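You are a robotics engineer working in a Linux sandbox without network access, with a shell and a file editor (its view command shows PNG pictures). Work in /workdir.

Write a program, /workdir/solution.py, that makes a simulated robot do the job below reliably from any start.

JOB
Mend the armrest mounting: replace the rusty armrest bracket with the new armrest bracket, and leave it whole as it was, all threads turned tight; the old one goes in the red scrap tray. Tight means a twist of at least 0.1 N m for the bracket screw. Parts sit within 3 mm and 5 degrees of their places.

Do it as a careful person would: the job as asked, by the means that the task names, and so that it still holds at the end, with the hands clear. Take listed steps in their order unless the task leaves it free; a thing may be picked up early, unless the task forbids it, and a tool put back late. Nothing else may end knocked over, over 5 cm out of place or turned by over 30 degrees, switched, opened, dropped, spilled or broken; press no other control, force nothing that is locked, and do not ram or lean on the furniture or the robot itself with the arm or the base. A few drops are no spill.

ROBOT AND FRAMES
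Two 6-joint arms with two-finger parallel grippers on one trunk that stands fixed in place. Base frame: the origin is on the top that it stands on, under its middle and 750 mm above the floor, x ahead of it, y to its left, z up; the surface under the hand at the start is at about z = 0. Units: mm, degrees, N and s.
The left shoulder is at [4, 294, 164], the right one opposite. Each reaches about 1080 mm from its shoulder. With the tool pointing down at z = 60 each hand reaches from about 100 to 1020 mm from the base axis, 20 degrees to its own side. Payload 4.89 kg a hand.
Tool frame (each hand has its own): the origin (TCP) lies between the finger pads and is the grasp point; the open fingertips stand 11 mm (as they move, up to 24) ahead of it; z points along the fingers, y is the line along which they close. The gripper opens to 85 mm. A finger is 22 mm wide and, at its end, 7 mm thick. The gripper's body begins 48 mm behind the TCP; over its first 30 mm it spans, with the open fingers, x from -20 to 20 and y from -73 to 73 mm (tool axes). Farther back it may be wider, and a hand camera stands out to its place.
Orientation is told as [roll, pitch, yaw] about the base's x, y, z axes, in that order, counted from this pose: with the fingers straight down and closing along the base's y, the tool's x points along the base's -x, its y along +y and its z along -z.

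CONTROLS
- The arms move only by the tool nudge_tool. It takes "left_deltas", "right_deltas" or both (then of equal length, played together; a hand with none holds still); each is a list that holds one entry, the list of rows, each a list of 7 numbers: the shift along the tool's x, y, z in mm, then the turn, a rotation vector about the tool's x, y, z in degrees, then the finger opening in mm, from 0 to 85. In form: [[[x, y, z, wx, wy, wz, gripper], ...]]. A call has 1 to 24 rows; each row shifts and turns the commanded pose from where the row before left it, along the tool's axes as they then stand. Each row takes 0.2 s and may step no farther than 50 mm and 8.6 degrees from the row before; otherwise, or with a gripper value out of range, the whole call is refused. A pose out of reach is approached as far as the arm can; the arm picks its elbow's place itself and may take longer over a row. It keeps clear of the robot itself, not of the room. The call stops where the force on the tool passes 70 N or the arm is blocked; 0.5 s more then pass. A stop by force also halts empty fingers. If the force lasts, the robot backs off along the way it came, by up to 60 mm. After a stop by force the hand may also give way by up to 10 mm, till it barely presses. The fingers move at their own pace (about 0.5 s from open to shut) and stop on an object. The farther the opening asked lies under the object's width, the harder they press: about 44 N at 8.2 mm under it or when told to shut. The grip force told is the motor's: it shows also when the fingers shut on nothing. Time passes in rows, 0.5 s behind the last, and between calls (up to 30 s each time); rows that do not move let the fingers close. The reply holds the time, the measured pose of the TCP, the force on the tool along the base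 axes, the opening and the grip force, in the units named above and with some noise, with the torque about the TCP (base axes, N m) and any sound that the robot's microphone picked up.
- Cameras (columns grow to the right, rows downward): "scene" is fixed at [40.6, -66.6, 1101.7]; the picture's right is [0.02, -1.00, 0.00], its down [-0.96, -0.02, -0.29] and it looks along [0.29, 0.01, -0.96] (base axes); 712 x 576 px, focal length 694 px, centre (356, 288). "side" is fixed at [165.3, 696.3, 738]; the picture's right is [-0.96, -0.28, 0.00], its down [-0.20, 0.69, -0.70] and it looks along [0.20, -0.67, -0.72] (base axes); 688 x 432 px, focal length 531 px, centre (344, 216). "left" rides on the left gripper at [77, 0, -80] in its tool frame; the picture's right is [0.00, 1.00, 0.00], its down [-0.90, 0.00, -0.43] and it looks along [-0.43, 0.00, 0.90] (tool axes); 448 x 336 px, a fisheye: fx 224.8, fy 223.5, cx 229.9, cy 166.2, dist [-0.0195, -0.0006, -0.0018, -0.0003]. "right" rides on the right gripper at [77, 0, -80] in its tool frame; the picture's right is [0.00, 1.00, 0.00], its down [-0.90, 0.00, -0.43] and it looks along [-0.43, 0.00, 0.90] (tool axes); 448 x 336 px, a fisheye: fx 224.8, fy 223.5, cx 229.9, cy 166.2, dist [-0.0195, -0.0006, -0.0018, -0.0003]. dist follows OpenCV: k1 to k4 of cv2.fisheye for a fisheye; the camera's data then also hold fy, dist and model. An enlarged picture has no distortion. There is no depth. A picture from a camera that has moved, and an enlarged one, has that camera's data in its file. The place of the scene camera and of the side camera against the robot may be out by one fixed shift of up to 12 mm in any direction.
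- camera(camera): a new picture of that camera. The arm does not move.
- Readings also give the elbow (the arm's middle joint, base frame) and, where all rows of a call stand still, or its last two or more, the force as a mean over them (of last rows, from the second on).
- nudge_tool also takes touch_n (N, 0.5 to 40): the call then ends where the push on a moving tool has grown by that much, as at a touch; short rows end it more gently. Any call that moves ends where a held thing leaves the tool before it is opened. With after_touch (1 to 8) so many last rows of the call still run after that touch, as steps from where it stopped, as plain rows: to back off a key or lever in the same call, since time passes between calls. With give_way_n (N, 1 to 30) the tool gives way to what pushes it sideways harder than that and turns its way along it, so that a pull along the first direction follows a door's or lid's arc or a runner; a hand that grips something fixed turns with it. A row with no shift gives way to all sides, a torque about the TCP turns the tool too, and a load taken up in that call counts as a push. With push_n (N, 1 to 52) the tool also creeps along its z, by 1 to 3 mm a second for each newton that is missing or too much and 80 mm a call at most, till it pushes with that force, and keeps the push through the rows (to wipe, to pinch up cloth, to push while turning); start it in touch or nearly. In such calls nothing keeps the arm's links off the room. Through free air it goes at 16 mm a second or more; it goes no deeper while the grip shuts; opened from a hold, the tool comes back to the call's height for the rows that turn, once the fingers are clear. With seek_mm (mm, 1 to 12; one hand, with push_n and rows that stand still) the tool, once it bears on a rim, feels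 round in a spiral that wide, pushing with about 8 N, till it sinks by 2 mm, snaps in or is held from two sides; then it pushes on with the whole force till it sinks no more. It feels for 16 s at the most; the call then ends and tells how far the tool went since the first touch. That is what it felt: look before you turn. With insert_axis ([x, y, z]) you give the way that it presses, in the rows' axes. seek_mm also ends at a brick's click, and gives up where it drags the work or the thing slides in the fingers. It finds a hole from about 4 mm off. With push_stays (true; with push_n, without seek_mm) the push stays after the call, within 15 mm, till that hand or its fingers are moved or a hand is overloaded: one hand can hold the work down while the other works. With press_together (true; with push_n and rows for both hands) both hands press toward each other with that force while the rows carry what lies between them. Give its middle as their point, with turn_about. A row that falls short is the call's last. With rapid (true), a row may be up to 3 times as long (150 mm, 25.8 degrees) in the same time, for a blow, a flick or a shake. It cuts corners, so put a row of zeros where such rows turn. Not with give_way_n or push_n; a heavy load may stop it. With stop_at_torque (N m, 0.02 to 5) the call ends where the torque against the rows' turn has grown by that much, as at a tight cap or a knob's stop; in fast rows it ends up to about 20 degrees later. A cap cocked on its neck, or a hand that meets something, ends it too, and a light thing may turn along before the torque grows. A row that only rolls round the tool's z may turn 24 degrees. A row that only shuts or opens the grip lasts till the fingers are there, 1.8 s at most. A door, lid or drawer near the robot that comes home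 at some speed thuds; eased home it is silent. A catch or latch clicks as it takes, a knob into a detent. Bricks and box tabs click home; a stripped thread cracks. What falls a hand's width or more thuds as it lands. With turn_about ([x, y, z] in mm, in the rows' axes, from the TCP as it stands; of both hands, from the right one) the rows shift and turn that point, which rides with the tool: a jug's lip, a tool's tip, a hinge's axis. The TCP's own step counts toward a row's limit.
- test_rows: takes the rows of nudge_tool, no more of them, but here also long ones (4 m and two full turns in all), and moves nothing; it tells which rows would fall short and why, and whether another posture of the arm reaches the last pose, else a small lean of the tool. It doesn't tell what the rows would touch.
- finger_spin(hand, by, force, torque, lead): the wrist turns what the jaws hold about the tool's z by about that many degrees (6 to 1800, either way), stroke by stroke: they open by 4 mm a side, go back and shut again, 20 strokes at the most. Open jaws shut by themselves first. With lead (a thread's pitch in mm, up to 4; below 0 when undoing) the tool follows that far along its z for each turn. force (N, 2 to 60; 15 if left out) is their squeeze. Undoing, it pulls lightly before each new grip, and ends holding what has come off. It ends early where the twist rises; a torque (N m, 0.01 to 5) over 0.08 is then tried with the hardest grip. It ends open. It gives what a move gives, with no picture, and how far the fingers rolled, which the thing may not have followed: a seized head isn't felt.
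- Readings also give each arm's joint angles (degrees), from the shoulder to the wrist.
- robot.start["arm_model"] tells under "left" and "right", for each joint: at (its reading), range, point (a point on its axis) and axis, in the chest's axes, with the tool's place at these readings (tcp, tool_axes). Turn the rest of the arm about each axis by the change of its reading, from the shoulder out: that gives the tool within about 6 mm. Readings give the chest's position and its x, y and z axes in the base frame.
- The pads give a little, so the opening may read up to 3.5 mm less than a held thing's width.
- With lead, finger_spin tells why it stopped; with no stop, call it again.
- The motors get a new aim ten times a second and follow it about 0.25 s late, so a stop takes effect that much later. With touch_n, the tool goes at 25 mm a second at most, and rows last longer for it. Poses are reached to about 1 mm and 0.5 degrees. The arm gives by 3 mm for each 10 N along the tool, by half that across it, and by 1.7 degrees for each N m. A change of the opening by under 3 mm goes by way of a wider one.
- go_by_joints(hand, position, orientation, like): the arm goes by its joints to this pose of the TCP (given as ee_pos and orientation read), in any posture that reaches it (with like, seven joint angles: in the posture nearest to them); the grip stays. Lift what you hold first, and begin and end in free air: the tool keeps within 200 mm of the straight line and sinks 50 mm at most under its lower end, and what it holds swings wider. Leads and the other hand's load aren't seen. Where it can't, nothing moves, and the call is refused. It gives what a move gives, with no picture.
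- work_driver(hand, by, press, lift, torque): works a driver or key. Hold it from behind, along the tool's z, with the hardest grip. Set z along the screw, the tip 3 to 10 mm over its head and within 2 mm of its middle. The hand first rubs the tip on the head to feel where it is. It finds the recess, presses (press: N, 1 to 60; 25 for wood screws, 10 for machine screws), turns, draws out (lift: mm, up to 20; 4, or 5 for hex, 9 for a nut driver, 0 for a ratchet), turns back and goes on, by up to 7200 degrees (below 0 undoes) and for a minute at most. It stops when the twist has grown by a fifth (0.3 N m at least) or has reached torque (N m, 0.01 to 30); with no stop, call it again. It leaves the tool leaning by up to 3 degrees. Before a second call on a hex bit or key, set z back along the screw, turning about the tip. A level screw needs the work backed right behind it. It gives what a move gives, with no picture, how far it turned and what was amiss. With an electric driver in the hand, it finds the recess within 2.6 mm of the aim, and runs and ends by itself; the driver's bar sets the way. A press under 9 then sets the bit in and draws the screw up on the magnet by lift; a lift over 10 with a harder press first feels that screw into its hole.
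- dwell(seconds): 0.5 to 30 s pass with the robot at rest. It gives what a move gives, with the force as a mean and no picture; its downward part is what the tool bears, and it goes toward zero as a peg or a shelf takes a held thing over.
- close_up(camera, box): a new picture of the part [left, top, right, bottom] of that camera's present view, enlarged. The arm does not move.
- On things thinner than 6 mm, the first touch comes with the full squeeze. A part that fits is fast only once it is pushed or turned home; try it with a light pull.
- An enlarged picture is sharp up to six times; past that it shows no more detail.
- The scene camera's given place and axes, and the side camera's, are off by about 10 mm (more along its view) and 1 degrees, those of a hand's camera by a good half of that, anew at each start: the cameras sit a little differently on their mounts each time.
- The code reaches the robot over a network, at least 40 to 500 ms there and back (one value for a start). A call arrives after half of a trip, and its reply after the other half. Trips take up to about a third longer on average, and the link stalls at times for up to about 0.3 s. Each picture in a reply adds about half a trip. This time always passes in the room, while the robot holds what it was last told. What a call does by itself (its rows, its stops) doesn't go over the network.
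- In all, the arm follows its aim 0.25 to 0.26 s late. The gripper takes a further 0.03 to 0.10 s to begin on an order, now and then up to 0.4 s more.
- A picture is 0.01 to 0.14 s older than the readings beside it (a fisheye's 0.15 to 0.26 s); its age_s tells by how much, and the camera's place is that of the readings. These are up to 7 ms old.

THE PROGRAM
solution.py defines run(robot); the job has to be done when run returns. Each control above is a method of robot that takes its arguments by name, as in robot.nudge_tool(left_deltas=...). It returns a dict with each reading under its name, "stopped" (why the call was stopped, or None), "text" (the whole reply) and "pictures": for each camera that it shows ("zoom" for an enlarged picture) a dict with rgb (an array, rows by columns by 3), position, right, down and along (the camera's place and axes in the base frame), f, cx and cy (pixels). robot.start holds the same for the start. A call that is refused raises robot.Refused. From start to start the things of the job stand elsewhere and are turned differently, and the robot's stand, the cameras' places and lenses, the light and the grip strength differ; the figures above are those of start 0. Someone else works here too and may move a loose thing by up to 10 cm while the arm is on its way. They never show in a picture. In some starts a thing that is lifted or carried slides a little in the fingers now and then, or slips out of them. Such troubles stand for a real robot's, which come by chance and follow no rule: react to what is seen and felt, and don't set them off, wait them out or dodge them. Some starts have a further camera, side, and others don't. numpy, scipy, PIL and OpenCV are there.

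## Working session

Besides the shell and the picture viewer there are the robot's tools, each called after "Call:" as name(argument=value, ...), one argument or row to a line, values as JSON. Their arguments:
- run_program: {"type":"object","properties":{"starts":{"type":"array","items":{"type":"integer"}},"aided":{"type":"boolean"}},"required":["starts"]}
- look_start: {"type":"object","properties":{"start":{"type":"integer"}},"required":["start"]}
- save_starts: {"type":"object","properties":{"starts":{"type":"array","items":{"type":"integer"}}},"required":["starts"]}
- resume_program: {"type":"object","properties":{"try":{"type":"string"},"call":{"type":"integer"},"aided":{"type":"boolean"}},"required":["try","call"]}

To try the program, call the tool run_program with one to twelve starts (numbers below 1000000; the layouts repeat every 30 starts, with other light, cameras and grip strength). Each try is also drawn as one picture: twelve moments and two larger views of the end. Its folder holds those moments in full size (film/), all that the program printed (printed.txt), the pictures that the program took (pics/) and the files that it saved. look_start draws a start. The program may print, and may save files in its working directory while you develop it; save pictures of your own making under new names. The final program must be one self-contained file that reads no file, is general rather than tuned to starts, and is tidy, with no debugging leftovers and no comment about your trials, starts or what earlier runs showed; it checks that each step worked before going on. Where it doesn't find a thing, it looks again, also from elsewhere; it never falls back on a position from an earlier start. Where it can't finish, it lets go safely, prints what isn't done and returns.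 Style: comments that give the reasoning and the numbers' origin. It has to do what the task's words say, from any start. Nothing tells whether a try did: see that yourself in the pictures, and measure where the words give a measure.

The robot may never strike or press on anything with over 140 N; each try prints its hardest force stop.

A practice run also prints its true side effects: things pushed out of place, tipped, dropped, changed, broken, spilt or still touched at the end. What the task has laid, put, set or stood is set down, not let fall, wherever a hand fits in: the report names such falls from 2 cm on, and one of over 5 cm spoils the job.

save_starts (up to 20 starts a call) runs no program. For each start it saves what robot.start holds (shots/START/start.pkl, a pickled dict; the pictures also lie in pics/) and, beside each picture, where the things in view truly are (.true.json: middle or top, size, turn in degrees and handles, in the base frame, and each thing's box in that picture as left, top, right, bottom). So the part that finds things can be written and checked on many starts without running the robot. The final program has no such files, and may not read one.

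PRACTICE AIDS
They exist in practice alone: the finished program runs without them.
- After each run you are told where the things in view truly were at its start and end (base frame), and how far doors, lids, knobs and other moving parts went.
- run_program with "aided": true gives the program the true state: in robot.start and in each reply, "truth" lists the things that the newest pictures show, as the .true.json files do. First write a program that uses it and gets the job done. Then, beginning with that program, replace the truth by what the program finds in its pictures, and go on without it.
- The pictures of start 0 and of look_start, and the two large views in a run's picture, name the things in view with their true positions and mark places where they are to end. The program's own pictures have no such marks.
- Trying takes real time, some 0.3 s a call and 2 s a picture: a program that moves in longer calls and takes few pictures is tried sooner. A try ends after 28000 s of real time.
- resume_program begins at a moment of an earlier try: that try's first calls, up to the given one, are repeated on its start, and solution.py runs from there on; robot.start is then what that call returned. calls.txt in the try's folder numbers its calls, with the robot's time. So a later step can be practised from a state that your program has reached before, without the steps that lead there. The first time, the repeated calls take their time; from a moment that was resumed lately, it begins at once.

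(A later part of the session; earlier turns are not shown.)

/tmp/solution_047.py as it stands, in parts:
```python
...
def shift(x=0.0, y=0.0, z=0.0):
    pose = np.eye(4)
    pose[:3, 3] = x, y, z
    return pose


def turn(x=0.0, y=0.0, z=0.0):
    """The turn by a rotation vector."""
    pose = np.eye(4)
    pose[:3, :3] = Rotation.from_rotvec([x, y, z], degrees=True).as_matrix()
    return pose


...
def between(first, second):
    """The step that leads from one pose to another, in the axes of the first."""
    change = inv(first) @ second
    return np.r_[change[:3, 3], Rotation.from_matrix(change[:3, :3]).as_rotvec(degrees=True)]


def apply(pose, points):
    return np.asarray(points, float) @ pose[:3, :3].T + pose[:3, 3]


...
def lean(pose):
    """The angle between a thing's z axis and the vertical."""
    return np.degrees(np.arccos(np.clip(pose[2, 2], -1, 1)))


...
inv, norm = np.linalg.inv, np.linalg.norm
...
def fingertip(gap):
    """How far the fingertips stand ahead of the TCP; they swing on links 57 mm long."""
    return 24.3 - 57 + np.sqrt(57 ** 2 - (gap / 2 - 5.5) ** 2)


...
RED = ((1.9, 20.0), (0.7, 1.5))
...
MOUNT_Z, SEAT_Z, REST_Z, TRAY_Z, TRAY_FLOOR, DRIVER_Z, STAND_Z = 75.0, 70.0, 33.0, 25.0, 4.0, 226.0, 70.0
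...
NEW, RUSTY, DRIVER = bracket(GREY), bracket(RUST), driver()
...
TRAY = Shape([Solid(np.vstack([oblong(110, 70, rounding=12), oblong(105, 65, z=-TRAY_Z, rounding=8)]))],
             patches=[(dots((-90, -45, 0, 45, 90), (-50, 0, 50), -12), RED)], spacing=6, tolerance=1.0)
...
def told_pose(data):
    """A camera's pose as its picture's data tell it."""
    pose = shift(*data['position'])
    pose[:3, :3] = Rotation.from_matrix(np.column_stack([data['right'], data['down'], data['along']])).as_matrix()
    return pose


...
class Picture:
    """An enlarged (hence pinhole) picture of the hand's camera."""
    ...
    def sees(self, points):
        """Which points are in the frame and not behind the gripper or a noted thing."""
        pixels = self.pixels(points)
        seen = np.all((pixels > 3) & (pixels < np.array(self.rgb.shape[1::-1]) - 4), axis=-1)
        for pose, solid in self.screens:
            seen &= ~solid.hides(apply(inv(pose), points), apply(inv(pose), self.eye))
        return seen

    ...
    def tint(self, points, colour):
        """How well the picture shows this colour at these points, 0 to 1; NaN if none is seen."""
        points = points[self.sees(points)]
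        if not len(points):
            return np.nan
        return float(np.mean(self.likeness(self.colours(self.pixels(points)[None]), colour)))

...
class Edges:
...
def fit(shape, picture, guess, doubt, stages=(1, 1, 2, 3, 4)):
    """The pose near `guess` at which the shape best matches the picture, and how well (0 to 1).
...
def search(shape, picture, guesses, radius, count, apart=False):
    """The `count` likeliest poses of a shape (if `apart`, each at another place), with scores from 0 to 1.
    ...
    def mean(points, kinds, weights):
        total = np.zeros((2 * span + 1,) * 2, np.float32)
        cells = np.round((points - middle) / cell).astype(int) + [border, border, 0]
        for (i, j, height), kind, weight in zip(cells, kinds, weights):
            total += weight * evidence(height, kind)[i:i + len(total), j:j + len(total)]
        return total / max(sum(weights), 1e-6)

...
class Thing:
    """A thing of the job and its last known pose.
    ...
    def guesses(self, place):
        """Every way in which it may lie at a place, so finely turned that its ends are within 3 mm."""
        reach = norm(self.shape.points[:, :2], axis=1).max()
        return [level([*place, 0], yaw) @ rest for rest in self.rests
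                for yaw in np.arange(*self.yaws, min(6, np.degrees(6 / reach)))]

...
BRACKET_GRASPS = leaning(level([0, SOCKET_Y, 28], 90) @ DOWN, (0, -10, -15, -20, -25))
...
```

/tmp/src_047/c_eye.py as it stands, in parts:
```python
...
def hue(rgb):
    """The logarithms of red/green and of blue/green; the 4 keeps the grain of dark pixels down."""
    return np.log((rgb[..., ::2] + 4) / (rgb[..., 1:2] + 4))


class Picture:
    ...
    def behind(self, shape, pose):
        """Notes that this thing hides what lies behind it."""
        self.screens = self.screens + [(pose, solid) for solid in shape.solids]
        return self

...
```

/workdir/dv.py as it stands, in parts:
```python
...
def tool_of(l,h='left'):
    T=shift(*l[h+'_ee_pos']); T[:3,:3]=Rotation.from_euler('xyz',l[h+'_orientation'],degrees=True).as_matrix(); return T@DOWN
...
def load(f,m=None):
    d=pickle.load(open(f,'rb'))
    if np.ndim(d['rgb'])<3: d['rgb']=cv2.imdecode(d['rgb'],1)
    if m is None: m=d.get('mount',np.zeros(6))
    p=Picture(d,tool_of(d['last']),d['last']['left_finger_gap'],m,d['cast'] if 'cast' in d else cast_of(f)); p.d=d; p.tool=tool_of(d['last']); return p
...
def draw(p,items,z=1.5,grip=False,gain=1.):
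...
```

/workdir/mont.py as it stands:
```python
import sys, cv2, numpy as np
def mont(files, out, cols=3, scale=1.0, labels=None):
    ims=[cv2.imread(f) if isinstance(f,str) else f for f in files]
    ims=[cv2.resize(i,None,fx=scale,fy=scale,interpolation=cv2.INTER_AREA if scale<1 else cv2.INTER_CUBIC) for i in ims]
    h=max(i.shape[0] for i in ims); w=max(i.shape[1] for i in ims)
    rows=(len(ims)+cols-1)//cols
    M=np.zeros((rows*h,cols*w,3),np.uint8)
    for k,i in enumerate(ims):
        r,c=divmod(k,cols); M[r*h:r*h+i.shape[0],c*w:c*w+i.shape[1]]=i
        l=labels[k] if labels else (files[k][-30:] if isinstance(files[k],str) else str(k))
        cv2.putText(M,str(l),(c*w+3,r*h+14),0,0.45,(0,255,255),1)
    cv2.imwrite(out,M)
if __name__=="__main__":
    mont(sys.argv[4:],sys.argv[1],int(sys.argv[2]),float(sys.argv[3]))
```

View /workdir/v/a.png

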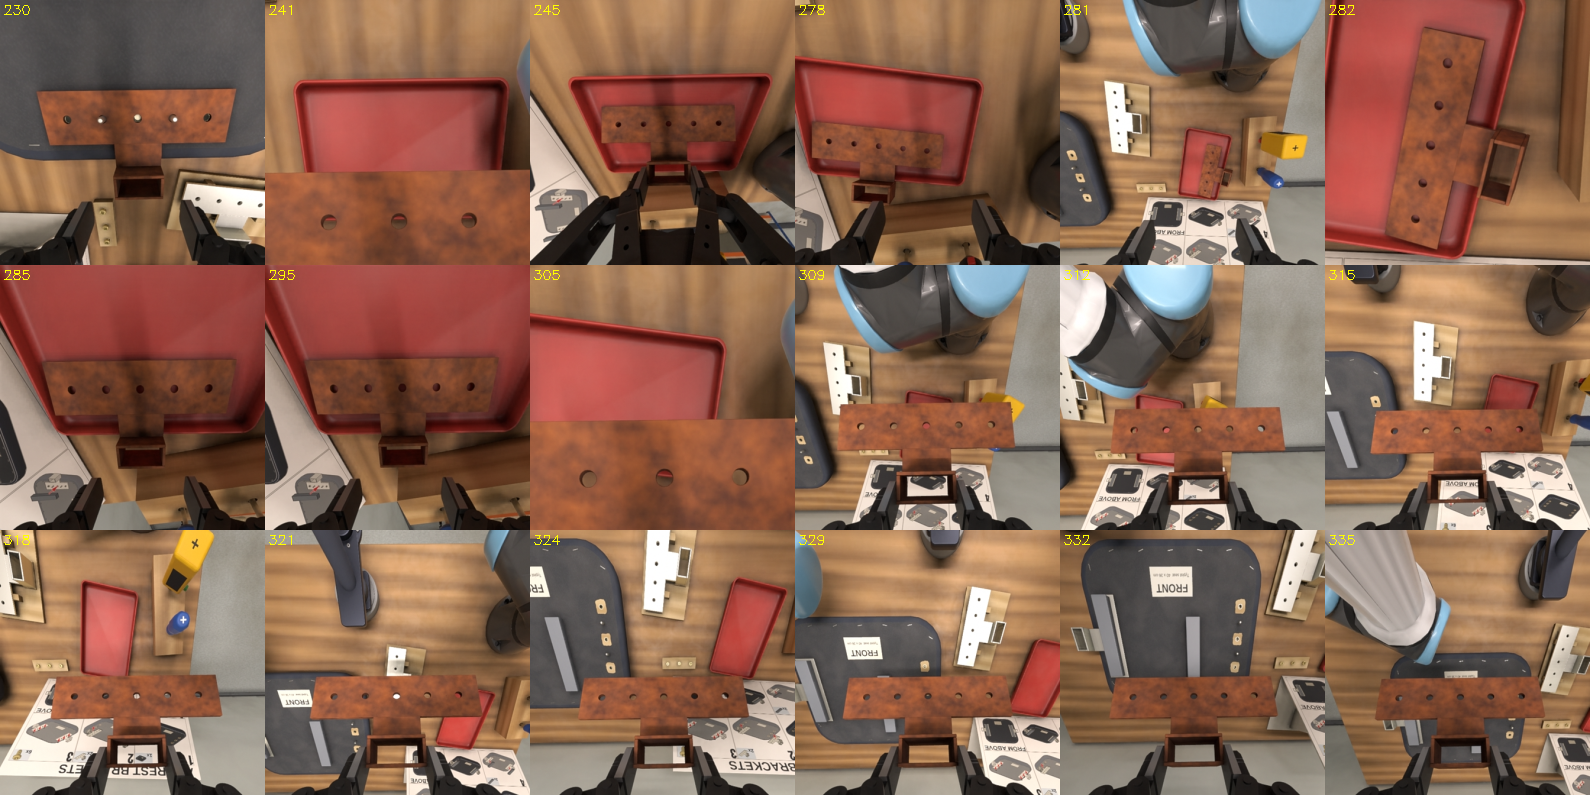

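```bash
cd /workdir && cat > solution.py <<'E'
def run(robot):
    def show(r):
        print({k: r[k] for k in ('t', 'left_ee_pos', 'left_orientation', 'left_wrist_force', 'left_ft_torque', 'left_finger_gap', 'left_joint angles')})
    show(robot.start)
    for c in ('left', 'scene'):
        r = robot.camera(camera=c)
        print([(t['name'], t['centre'], t['yaw'], t['tilt']) for t in r['truth'] if t['name'] in ('rusty armrest bracket', 'red scrap tray', 'electric cross screwdriver')])
    show(r)
E
```

```text
(no output)
```

Call:
resume_program(
  try="047_start218",
  call=213,
  aided=true,
)

```text
start 218: the program crashed; ended at 299 s after 2 calls; force stops 0; side effects: ts rusty is still touched; picture: runs/048_start218/film.png
truly, at the start (base frame, mm): armrest bracket middle [206.0, 109.0, 37.0], turned -98.0 degrees; armrest bracket middle [355.0, -380.0, 79.0], turned 90.0 degrees; screw cover middle [355.0, -45.0, 84.0], turned -90.0 degrees; screw cover middle [355.0, -355.0, 84.0], turned -90.0 degrees; rusty armrest bracket middle [355.0, -20.0, 79.0], turned -90.0 degrees; scrap top [289.0, 337.0, 4.0], turned -94.0 degrees; seat leaflet middle [561.0, 327.0, 133.0], turned -93.0 degrees; screw block middle [415.0, 140.0, 6.0], turned -90.0 degrees; cross screwdriver middle [335.0, 482.0, 101.0], turned 3.0 degrees; typist seat middle [355.0, -200.0, 43.0], turned -90.0 degrees; electric cross screwdriver middle [251.0, 478.0, 159.0], turned 3.0 degrees
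truly, at the end (base frame, mm): armrest bracket middle [206.0, 109.0, 37.0], turned -98.0 degrees; armrest bracket middle [355.0, -380.0, 79.0], turned 90.0 degrees; bracket screw middle [416.0, 175.0, 12.0], turned 123.0 degrees; bracket screw middle [415.0, 141.0, 12.0], turned 135.0 degrees; bracket screw middle [416.0, 107.0, 12.0], turned -71.0 degrees; screw cover middle [394.0, -155.0, 79.0], turned -90.0 degrees; screw cover middle [355.0, -355.0, 84.0], turned -90.0 degrees; rusty armrest bracket middle [288.0, 332.0, 32.0], turned -94.0 degrees; scrap top [289.0, 337.0, 4.0], turned -94.0 degrees; red scrap tray middle [289.0, 337.0, 13.0], turned -94.0 degrees; electric cross screwdriver shaft middle [251.0, 478.0, 55.0], turned to 14710.6 degrees (shut 0.0, open 360.0); tool block middle [293.0, 480.0, 35.0], turned 3.0 degrees; way bar (green end pushed in: it drives in; red: o middle [251.0, 483.0, 108.0], slid to -5.0 (shut -5.0, open 5.0); cross screwdriver middle [335.0, 482.0, 101.0], turned 3.0 degrees; electric cross screwdriver middle [252.0, 479.0, 159.0], turned 3.0 degrees; seat leaflet middle [561.0, 327.0, 133.0], turned -93.0 degrees
truly, parts that move: way bar (green end pushed in: it drives in; red: o slides from -5 (shut) to 5 (open) mm: -5 at the start, -5 to -5 on the way, -5 at the end; electric cross screwdriver shaft turns from 0 (shut) to 360 (open) degrees: 0 at the start, -0.1 to 14710.6 on the way, 14710.6 at the end
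{'t': 299.0, 'left_ee_pos': [290.4, 368.4, 76.7], 'left_orientation': [-0.1, 16.8, 86.3], 'left_wrist_force': [-0.1, 0.1, -3.9], 'left_ft_torque': [0.18, 0.01, -0.03], 'left_finger_gap': 48.1, 'left_joint angles': [-39.2, -36.9, 0.0, 153.5, 105.0, 77.7, 45.8]}
[('rusty armrest bracket', [288.0, 332.0, 33.0], -94.0, 23), ('red scrap tray', [289.0, 337.0, 13.0], -94.0, 0), ('electric cross screwdriver', [252.0, 479.0, 159.0], 3.0, 1)]
[('rusty armrest bracket', [288.0, 332.0, 32.0], -94.0, 24), ('red scrap tray', [289.0, 337.0, 13.0], -94.0, 0), ('electric cross screwdriver', [252.0, 479.0, 159.0], 3.0, 1)]
Traceback (most recent call last):
  File "solution.py", line 8, in run
    show(r)
    ~~~~^^^
  File "solution.py", line 3, in show
    print({k: r[k] for k in ('t', 'left_ee_pos', 'left_orientation', 'left_wrist_force', 'left_ft_torque', 'left_finger_gap', 'left_joint angles')})
              ~^^^
KeyError: 't'
```

```bash
cd /workdir && cp /tmp/solution_047.py solution.py; cat >> dv.py <<'E'
import json
@cache
def _offset():
    st=pickle.load(open('/workdir/shots/0/start.pkl','rb')); return inv(tool_of(st))@told_pose(st['pictures']['left'])
def raw(run,n,gap=48,cast=np.zeros(2)):
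    f=f'/workdir/runs/{run}/pics/{n:03d}_zoom'; d=json.load(open(f+'.json')); d['rgb']=cv2.imread(f+'.png')[...,::-1]
    tool=told_pose(d)@inv(_offset()); p=Picture(d,tool,gap,np.zeros(6),cast); p.d=d; p.tool=tool; return p
E
cat > t22.py <<'E'
from dv import *
ims=[]
for n in (241,245,305):
    p=raw('047_start218',n); std=p.tool@inv(BRACKET_GRASPS[0]); pads=p.tool@shift(z=fingertip(48)-4)
    print(n,p.tool[:3,3],'hand lean',180-lean(p.tool))
    out=[]
    for slide in (-8,0,8,16):
        for sw in range(-30,31,5):
            T,s=fit(RUSTY,p,pads@shift(z=slide)@turn(y=sw)@inv(pads)@std,[3]*6); out.append((s,between(std,T),T))
    out.sort(key=lambda o:-o[0])
    for o in out[:3]: print('  %.2f'%o[0],o[1])
    ims.append(draw(p,[(RUSTY,out[0][2])],500/max(p.rgb.shape)))
mont(ims,'v/a.png',3,1)
p=raw('047_start218',318); t=Thing('red tray', TRAY, [TRAY_Z], (-90, 90))
depth=p.eye[2]-25; middle=p.eye[:2]+[depth*np.tan(np.radians(8)),0]
for pose,s in search(TRAY,p,t.guesses(middle),0.6*depth,4,apart=True):
    q,s2=search(TRAY,p,t.guesses(pose[:2,3]),25,1)[0]; print(pose[:3,3],round(s,2),q[:3,3],round(s2,2),np.mean(p.sees(apply(q,TRAY.points))),p.tint(apply(q,TRAY.patches[0][0]),RED))
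E
python3 t22.py
```

```text
241 [294.81 410.03 314.57] hand lean 0.33847740021562345
  0.67 [  1.93  14.63 -27.79  36.51   3.9   -0.29]
  0.66 [  2.12  14.3  -23.44  36.6    7.74  -1.28]
  0.43 [ -0.39   0.36  36.5  -20.74   3.37   0.58]
245 [294.37 358.8   88.5 ] hand lean 9.482745438342675
  0.61 [  1.6   14.39 -35.26  26.64  -0.56   0.84]
  0.57 [ -0.3   12.92 -30.5   32.37   0.97   0.61]
  0.52 [-1.4  -1.12 12.49 -6.49 -1.22  0.21]
305 [295.14 413.76 316.15] hand lean 0.2534019693361529
  0.69 [  2.55   9.04 -16.45  26.56   8.92  -1.39]
  0.67 [  2.07   8.72 -17.68  28.29   5.28  -0.6 ]
  0.61 [  1.65   8.47 -18.63  29.64   4.01  -0.36]
[340.   316.87  25.  ] 0.66 [343.   316.87  25.  ] 0.66 1.0 0.9629659079007945
[364.91 313.31  25.  ] 0.63 [343.91 316.31  25.  ] 0.67 1.0 0.8787688008437254
[293.72 323.99  25.  ] 0.39 [317.72 320.99  25.  ] 0.38 1.0 0.770495495994301
[389.83 309.75  25.  ] 0.39 [365.83 312.75  25.  ] 0.59 1.0 0.9164927058910911
```

View /workdir/v/a.png

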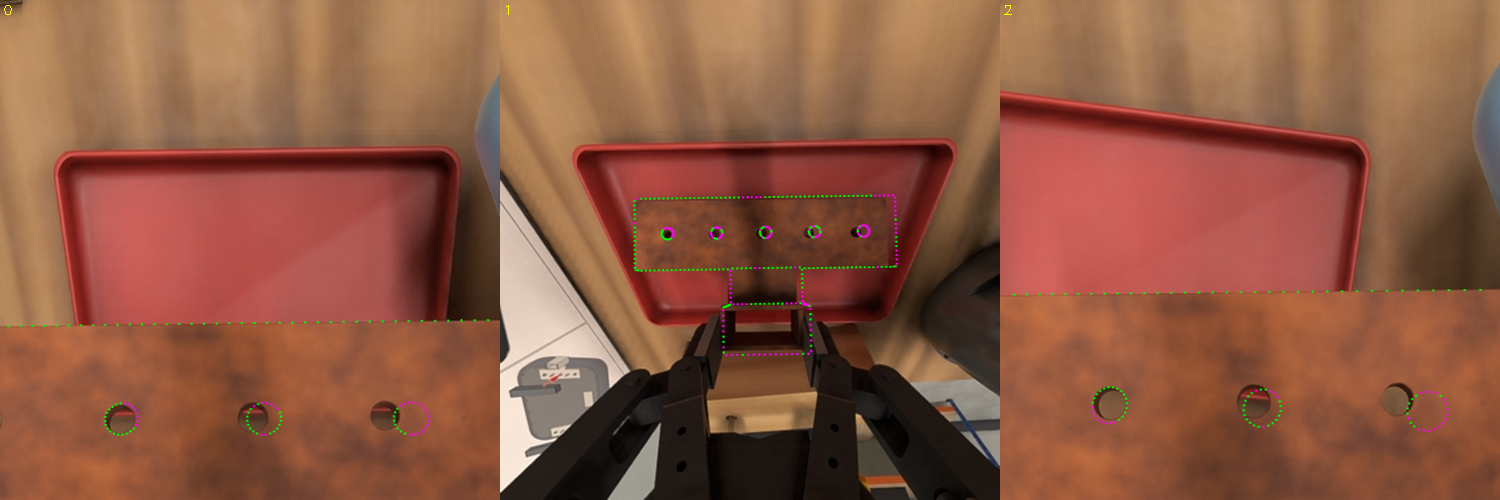

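```bash
cd /workdir && ls runs/047_start218/pics | head -4; cat ik.py | head -40; cat > t23.py <<'E'
from dv import *
rgb=cv2.imread(glob.glob('runs/047_start218/pics/000_left.png')[0])[...,::-1] if glob.glob('runs/047_start218/pics/000_left.png') else None
cast=np.zeros(2)
if rgb is not None:
    lower = rgb[-110:-15, 60:-60].reshape(-1, 3).astype(float); g = lower[np.argsort(lower.sum(axis=1))][len(lower) // 10:len(lower) * 4 // 9]
    cast = 0.8 * (hue(g.mean(axis=0)) - np.log([1.04, 0.95]))
print('cast',cast)
t=Thing('red tray', TRAY, [TRAY_Z], (-90, 90))
for n in (318,324):
    p=raw('047_start218',n,cast=cast); p.behind(RUSTY,p.tool@inv(BRACKET_GRASPS[0]))
    depth=p.eye[2]-25; middle=p.eye[:2]+[depth*np.tan(np.radians(8)),0]
    for pose,s in search(TRAY,p,t.guesses(middle),0.6*depth,4,apart=True):
        q,s2=search(TRAY,p,t.guesses(pose[:2,3]),25,1)[0]; print(n,pose[:3,3],round(s,2),q[:3,3],round(s2,2),np.mean(p.sees(apply(q,TRAY.points))),p.tint(apply(q,TRAY.patches[0][0]),RED))
E
python3 t23.py
```

```text
000_left.json
000_left.png
000_right.json
000_right.png
from dv import *
st=pickle.load(open('shots/0/start.pkl','rb')); M=st['arm_model']['left']
at,P,A=np.array(M['at']),np.array(M['point'],float),np.array(M['axis'],float); T0=np.eye(4); T0[:3,3]=M['tcp']; T0[:3,:3]=np.array(M['tool_axes']).T
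C=shift(*st['chest position'])
def fk(q):
    T=C.copy(); pts=[]
    for k in range(7):
        pts.append(apply(T,P[k])); T=T@shift(*P[k])@turn(*(A[k]*(q[k]-at[k])))@shift(*-P[k])
    return T@T0,np.array(pts)
def ik(goal,q):
    fr=[0,1,3,4,5,6]
    def f(x): qq=q.copy(); qq[fr]=x; return between(goal,fk(qq)[0])*[1,1,1,5,5,5]
    r=least_squares(f,q[fr]); q=q.copy(); q[fr]=r.x; return q,norm(r.fun)
if __name__=='__main__':
    print(M['range'],fk(at)[1].round())
    for hole in ((239,5),(339,-95)):
      for yaw in (130,-20,-45,-70,-90,-110,-135):
        q=at.copy(); s=fk(q)[0]
        for u in np.linspace(0,1,12):
            g=level(np.array([*hole,100])*u+s[:3,3]*(1-u),yaw*u)@turn(y=65*u)@DOWN; q,e=ik(g,q)
        print(hole,yaw,q.round(),round(e),fk(q)[1][3:].round().tolist())
cast [ 0.05 -0.03]
318 [343.56 323.99  25.  ] 0.54 [340.56 320.99  25.  ] 0.53 0.5102040816326531 0.8174780616058709
318 [368.47 316.87  25.  ] 0.44 [344.47 322.87  25.  ] 0.52 0.5034013605442177 0.8311252155794502
318 [340.   299.07  25.  ] 0.35 [340.   320.07  25.  ] 0.53 0.5102040816326531 0.8076125243200661
318 [293.72 327.55  25.  ] 0.33 [293.72 327.55  25.  ] 0.32 0.6190476190476191 0.6335931924099766
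324 [347.38 300.7   25.  ] 0.77 [350.38 300.7   25.  ] 0.77 0.5 1.0
324 [372.32 297.14  25.  ] 0.48 [351.32 300.14  25.  ] 0.77 0.5 1.0
324 [322.44 304.26  25.  ] 0.47 [346.44 301.26  25.  ] 0.74 0.5034013605442177 0.9739042224266887
324 [293.94 307.82  25.  ] 0.39 [317.94 304.82  25.  ] 0.41 0.564625850340136 0.6666666666666666
```

```bash
cd /workdir; ls; wc -l src/*; cat mk.sh; cat sub.py; cat src/a_geo.py src/b_shapes.py
```

```text
M.pkl
M20.pkl
dv.py
e1.py
e2.py
e3.py
e4.py
e5.py
e6.py
e7.py
f.sh
hooks.py
ik.py
layouts.pkl
lib0.py
mk.sh
mont.py
moved.py
pics
pv.py
runs
shots
solution.py
src
start0
sub.py
t1.py
t10.py
t11.py
t12.py
t13.py
t14.py
t15.py
t15b.py
t16.py
t17.py
t18.py
t19.py
t2.py
t20.py
t21.py
t22.py
t23.py
t3.py
t4.py
t5.py
t6.py
t7.py
t8.py
t9.py
v
vis0.py
x1.py
x2.py
x3.py
x4.py
x5.py
x6.py
x7.py
x8.py
x9.py
  103 src/a_geo.py
  190 src/b_shapes.py
  285 src/c_eye.py
  153 src/d_arm.py
  262 src/e_handler.py
  540 src/f_job.py
 1533 total
#!/bin/sh
cd /workdir; if [ "$1" = final ]; then cat src/[a-f]_*.py > solution.py; else cat src/[a-f]_*.py hooks.py > solution.py; fi; python3 -m pyflakes solution.py 2>/dev/null; python3 -c "import solution" && wc -l solution.py
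def sub(f,a,b):
    s=open(f).read(); assert s.count(a)==1,(f,a,s.count(a)); open(f,'w').write(s.replace(a,b))
def cut(f,a,b,new):
    s=open(f).read(); i=s.index(a); j=s.index(b,i); open(f,'w').write(s[:i]+new+s[j:])
G,S,C,A,H,J=['src/'+n+'.py' for n in ('a_geo','b_shapes','c_eye','d_arm','e_handler','f_job')]
"""Replace the rusty armrest bracket of a seat by the new one.

Order of work: cover off, screws undone with the electric driver and stood in
their block, rusty bracket into the red tray, new bracket onto the pins, screws
in and driven tight, cover on.

The left hand does the work; the right one only pushes the driver's bar across.
Every place comes from the left hand's camera: a thing is found by its outline
and colours, then its edge model is fitted to the picture. The same fit tells
how a thing sits in the fingers, so a slide there is allowed for. Lengths are in
mm, angles in degrees, poses are 4 x 4 matrices in the base frame.
"""
from functools import cache
from itertools import product

import cv2
import numpy as np
from scipy.optimize import least_squares
from scipy.spatial import ConvexHull
from scipy.spatial.transform import Rotation


class Trouble(Exception):
    """A step did not go as it should; it may be begun again with a new look."""


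class Unfinished(Exception):
    """A step has failed too often, and the job cannot go on."""


# --------------------------------------------------------------------- poses

def shift(x=0.0, y=0.0, z=0.0):
    pose = np.eye(4)
    pose[:3, 3] = x, y, z
    return pose


def turn(x=0.0, y=0.0, z=0.0):
    """The turn by a rotation vector."""
    pose = np.eye(4)
    pose[:3, :3] = Rotation.from_rotvec([x, y, z], degrees=True).as_matrix()
    return pose


def step(six):
    """A shift and a rotation vector, as in a row of nudge_tool, as a pose."""
    return shift(*six[:3]) @ turn(*six[3:])


def between(first, second):
    """The step that leads from one pose to another, in the axes of the first."""
    change = inv(first) @ second
    return np.r_[change[:3, 3], Rotation.from_matrix(change[:3, :3]).as_rotvec(degrees=True)]


def apply(pose, points):
    return np.asarray(points, float) @ pose[:3, :3].T + pose[:3, 3]


def unit(vectors):
    return vectors / (norm(vectors, axis=-1, keepdims=True) + 1e-12)


def wrap(angle):
    return (angle + 180.0) % 360.0 - 180.0


def heading(pose):
    """The turn about the vertical, read from the y axis (a hand's closing line)."""
    return np.degrees(np.arctan2(-pose[0, 1], pose[1, 1]))


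def lean(pose):
    """The angle between a thing's z axis and the vertical."""
    return np.degrees(np.arccos(np.clip(pose[2, 2], -1, 1)))


def level(point, yaw=0.0):
    return shift(*point) @ turn(z=yaw)


def raised(pose, by):
    return shift(z=by) @ pose


def at_height(pose, z):
    return raised(pose, z - pose[2, 3])


def crossing(lines):
    """The point nearest to some lines (each a point and a unit direction), and by how much they miss it."""
    across = [np.eye(3) - np.outer(way, way) for _, way in lines]
    place = np.linalg.solve(sum(across), sum(a @ point for a, (point, _) in zip(across, lines)))
    return place, max(norm(np.cross(place - point, way)) for point, way in lines)


def bearing(vector):
    return np.degrees(np.arctan2(vector[1], vector[0]))


inv, norm = np.linalg.inv, np.linalg.norm
DOWN = turn(y=180)  # the tool's axes at the orientation [0, 0, 0]


# -------------------------------------------------------------------- shapes

class Solid:
    """A convex body, given by its corners."""

    def __init__(self, corners):
        self.hull = ConvexHull(corners)
        self.planes = np.unique(self.hull.equations.round(6), axis=0)

    def hides(self, points, eye):
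        """For which points the line of sight to the eye passes through this body."""
        sight = eye - points
        height = (points + 0.3 * unit(sight)) @ self.planes[:, :3].T + self.planes[:, 3]
        rate = sight @ self.planes[:, :3].T + 1e-9
        enters = np.where(rate < 0, -height / rate, 0).max(axis=-1)
        leaves = np.where(rate > 0, -height / rate, 1).min(axis=-1)
        return np.maximum(enters, 0) < np.minimum(leaves, 1)

    def holds(self, points, margin):
        """Which points lie in this body or within `margin` of its faces."""
        return np.all(points @ self.planes[:, :3].T + self.planes[:, 3] < margin, axis=1)

    def edges(self):
        """The two ends of each edge and the normals of the two faces that meet in it."""
        hull = self.hull
        for face, neighbours in enumerate(hull.neighbors):
            for corner, other in enumerate(neighbours):
                normals = hull.equations[[face, other], :3]
                if other > face and normals[0] @ normals[1] < 0.9999:
                    yield (*hull.points[np.delete(hull.simplices[face], corner)], *normals)


class Shape:
    """What a camera can see of a thing.

    solids: its convex parts. marks: closed lines on its faces (holes, print), each
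    with the face's normal. patches: points, and the colour that they show from above.
    spacing: the distance between its edge points, which also sets how finely it is searched for.
    tolerance: how far its real edges may lie from these.
    """

    def __init__(self, solids, marks=(), patches=(), spacing=3.0, tolerance=0.4):
        self.solids, self.patches, self.spacing, self.tolerance = solids, patches, spacing, tolerance
        lines = [(*edge, owner) for owner, solid in enumerate(solids) for edge in solid.edges()]
        lines += [(a, b, normal, normal, -1) for loop, normal in marks for a, b in sides(loop)]
        samples = [(point, unit(b - a), front, back, owner, length / spacing)
                   for a, b, front, back, owner in lines for point, length in spread(a, b, spacing)]
        self.points, self.tangents, self.front, self.back, self.owner, lengths = map(np.array, zip(*samples))
        # Two faces that meet at under 50 degrees show no line, except as an outline.
        self.sharp = (np.sum(self.front * self.back, axis=1) < 0.64) | (self.owner < 0)
        # Marks are flat, so neither shade nor a side face shifts them: they count more.
        self.weights = lengths * np.where(self.owner < 0, 3.0, 1.0)

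    def visible(self, eye):
        """The indices of the edge points that an eye (in the shape's frame) sees as edges."""
        sight = unit(eye - self.points)
        front, back = np.sum(sight * self.front, axis=1), np.sum(sight * self.back, axis=1)
        index = np.flatnonzero((front * back < 0) | (self.sharp & (np.minimum(front, back) > 0.1)))
        for owner, solid in enumerate(self.solids):
            index = index[(self.owner[index] == owner) | ~solid.hides(self.points[index], eye)]
        return index


def sides(loop):
    return zip(loop, np.roll(loop, -1, axis=0))


def spread(a, b, spacing):
    """Points along a line, each with the length that it stands for."""
    count = max(1, round(norm(b - a) / spacing))
    return [(a + (b - a) * (k + 0.5) / count, norm(b - a) / count) for k in range(count)]


def circle(radius, x=0.0, y=0.0, z=0.0, corners=24):
    angles = np.arange(corners) * 2 * np.pi / corners
    return np.column_stack([radius * np.cos(angles), radius * np.sin(angles), 0 * angles]) + [x, y, z]


def oblong(half_x, half_y, y=0.0, z=0.0, rounding=0.0):
    quarters = circle(rounding, corners=12)
    loop = []
    for k, (sx, sy) in enumerate(((1, 1), (-1, 1), (-1, -1), (1, -1))):
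        arc = quarters[np.arange(3 * k, 3 * k + 4) % 12] if rounding else quarters[:1]
        loop.append(arc + [sx * (half_x - rounding), y + sy * (half_y - rounding), z])
    return np.vstack(loop)


def box(xs, ys, zs):
    return Solid([(x, y, z) for x in xs for y in ys for z in zs])


def turned(profile, x=0.0):
    """A round body from (radius, z) pairs."""
    return Solid(np.vstack([circle(radius, x, 0, z) for radius, z in profile]))


def dots(xs, ys, z):
    return np.array([(x, y, z) for x in xs for y in ys], float)


def fingertip(gap):
    """How far the fingertips stand ahead of the TCP; they swing on links 57 mm long."""
    return 24.3 - 57 + np.sqrt(57 ** 2 - (gap / 2 - 5.5) ** 2)


def gripper_solids(gap):
    """The parts of the gripper that can get in its own camera's way, in the tool frame."""
    tip, inner = fingertip(gap), gap / 2
    solids = [box((-38, 38), (-45, 45), (-120, -55))]
    for side in (-1, 1):
        solids.append(box((-11.5, 11.5), (side * (inner + 0.6), side * (inner + 15)), (tip - 40, tip + 0.5)))
        knuckle = dots((-20, 20), (side * (inner + 8), side * (inner + 34)), tip - 34)
        solids.append(Solid(np.vstack([knuckle, dots((-21, 21), (side * 4, side * 70), -70)])))
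    return solids


@cache
def hand_points(gap):
    """Points on the edges of the gripper and of its camera's housing, in the tool frame."""
    return Shape(gripper_solids(gap) + [box((55, 100), (-25, 25), (-110, -60))], spacing=5).points


# Colours, as ranges of red/green and of blue/green that hold under any light.
GREY = ((0.85, 1.12), (0.88, 1.3))
WOOD = ((1.08, 1.45), (0.55, 0.85))
RUST = ((1.3, 2.6), (0.6, 1.1))
RED = ((1.9, 20.0), (0.7, 1.5))
GREEN = ((0.02, 0.6), (0.2, 0.9))
YELLOW = ((1.1, 1.7), (0.01, 0.4))
BRASS = ((0.95, 1.3), (0.3, 0.85))

# The parts' sizes, measured in calibrated close pictures. A bracket's frame lies
# in its middle hole on top of the plate, x along the holes, y toward the socket.
# The "mount" is the frame of a bracket that sits on the seat. The cover's frame
# lies in its open underside, that of any other thing in the middle of its top.
UP = np.array([0.0, 0.0, 1.0])
SCREW_HOLES, PIN_HOLES, BLOCK_HOLES = (-66.0, 0.0, 66.0), (-33.0, 33.0), (-34.0, 0.0, 34.0)
PLATE, PIN_TOP, COVER_HEIGHT, BLOCK_HEIGHT, BLOCK_BORE = 5.0, 11.0, 17.0, 12.0, 7.5
SCREW_LENGTH, HEAD_HEIGHT, THREAD = 15.0, 4.0, 6.5  # THREAD: how far a screw turns in
SOCKET_Y, SOCKET_TOP, SOCKET_BOTTOM = 61.0, 25.0, -17.0
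DRIVER_LENGTH, BAR_DEPTH, STAND_BORE = 220.0, 118.0, 64.0
# Heights over the table.
MOUNT_Z, SEAT_Z, REST_Z, TRAY_Z, TRAY_FLOOR, DRIVER_Z, STAND_Z = 75.0, 70.0, 33.0, 25.0, 4.0, 226.0, 70.0
# On a flat top a bracket lies on its plate's far edge and its socket: 12 mm in 72.
LYING = shift(z=8.9) @ turn(x=9.5)

BRACKET_SOLIDS = [box((-88, 88), (-24, 24), (-PLATE, 0)), box((-24, 24), (24, 48), (-PLATE, 0)),
                  box((-24, 24), (48, 74), (SOCKET_BOTTOM, SOCKET_TOP))]


def bracket(colour):
    return Shape(BRACKET_SOLIDS, marks=[(circle(3.9, x), UP) for x in SCREW_HOLES + PIN_HOLES],
                 patches=[(dots(range(-70, 71, 20), (-19, 19), 0), colour),
                          (dots((-15, 0, 15), (30, 38), 0), colour)])


def driver():
    """A yellow body with a black cross on top and a black pad on two sides, its nose and its shaft."""
    rings = [(5.5 * (1 - np.sin(a)), 5.5 * (1 - np.cos(a))) for a in np.radians([0, 30, 60, 85])]
    body = Solid(np.vstack([oblong(20.7 - inset, 20.7 - inset, z=z, rounding=5.51 - inset)
                            for inset, depth in rings for z in (0.3 - depth, depth - 108.3)]))
    cross = np.vstack([apply(turn(z=90 * k), [(5, -1, 0.4), (5, 1, 0.4), (1, 1, 0.4)]) for k in range(4)])
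    pad = np.array([(21.1, 12.85, -30), (21.1, -12.85, -30), (21.1, -12.85, -102), (21.1, 12.85, -102)])
    return Shape([body, turned([(14, -108), (14, -124), (5, -134)]), turned([(3.2, -134), (3.2, -208)])],
                 marks=[(cross, UP)] + [(pad * [side, 1, 1], np.array([side, 0, 0])) for side in (-1, 1)],
                 patches=[(dots((-12, 12), (-12, 12), 0), YELLOW)])


NEW, RUSTY, DRIVER = bracket(GREY), bracket(RUST), driver()
COVER = Shape([box((-84, 84), (-16, 16), (0, COVER_HEIGHT))],
              patches=[(dots(range(-70, 71, 20), (-8, 8), COVER_HEIGHT), GREY)])
COVERED = Shape(BRACKET_SOLIDS + COVER.solids, patches=COVER.patches + RUSTY.patches[1:])
# The bare seat shows its two pins, and three threaded inserts in patches of bare wood.
BARE = Shape([turned([(3, -PLATE), (3, PIN_TOP - 1.5), (1.8, PIN_TOP)], x) for x in PIN_HOLES],
             marks=[(circle(radius, x, z=-PLATE), UP) for x in SCREW_HOLES for radius in (3.6, 5.1)], spacing=2,
             patches=[(np.vstack([circle(8, x, z=-PLATE, corners=4) for x in SCREW_HOLES]), WOOD),
                      (dots((-45, -22, 22, 45), (-8, 8), -PLATE), GREY)])
SEAT = Shape([box((-200, 200), (-335, 25), (-MOUNT_Z, -PLATE))], spacing=50)  # in the mount's frame
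BLOCK = Shape([box((-50, 50), (-16, 16), (-BLOCK_HEIGHT, 0))], marks=[(circle(3.9, x), UP) for x in BLOCK_HOLES],
              patches=[(dots((-44, -17, 17, 44), (-9, 9), 0), WOOD)])
TRAY = Shape([Solid(np.vstack([oblong(110, 70, rounding=12), oblong(105, 65, z=-TRAY_Z, rounding=8)]))],
             patches=[(dots((-90, -45, 0, 45, 90), (-50, 0, 50), -12), RED)], spacing=6, tolerance=1.0)
# The stand's frame lies in the electric driver's hole.
STAND = Shape([box((-53, 137), (-35, 35), (-STAND_Z, 0))], marks=[(circle(5.3), UP)], spacing=4,
              patches=[(dots((-40, -20, 20), (-22, 0, 22), 0), WOOD)])
SCREW = Shape([turned([(4.27, 0), (5.5, -1.3), (5.5, -HEAD_HEIGHT)]),
               turned([(2.95, -HEAD_HEIGHT), (2.95, 1.6 - SCREW_LENGTH), (1.6, -SCREW_LENGTH)])],
              marks=[(circle(4.27), UP)], patches=[(circle(3.8, corners=8), BRASS)], spacing=0.45, tolerance=0.15)
```

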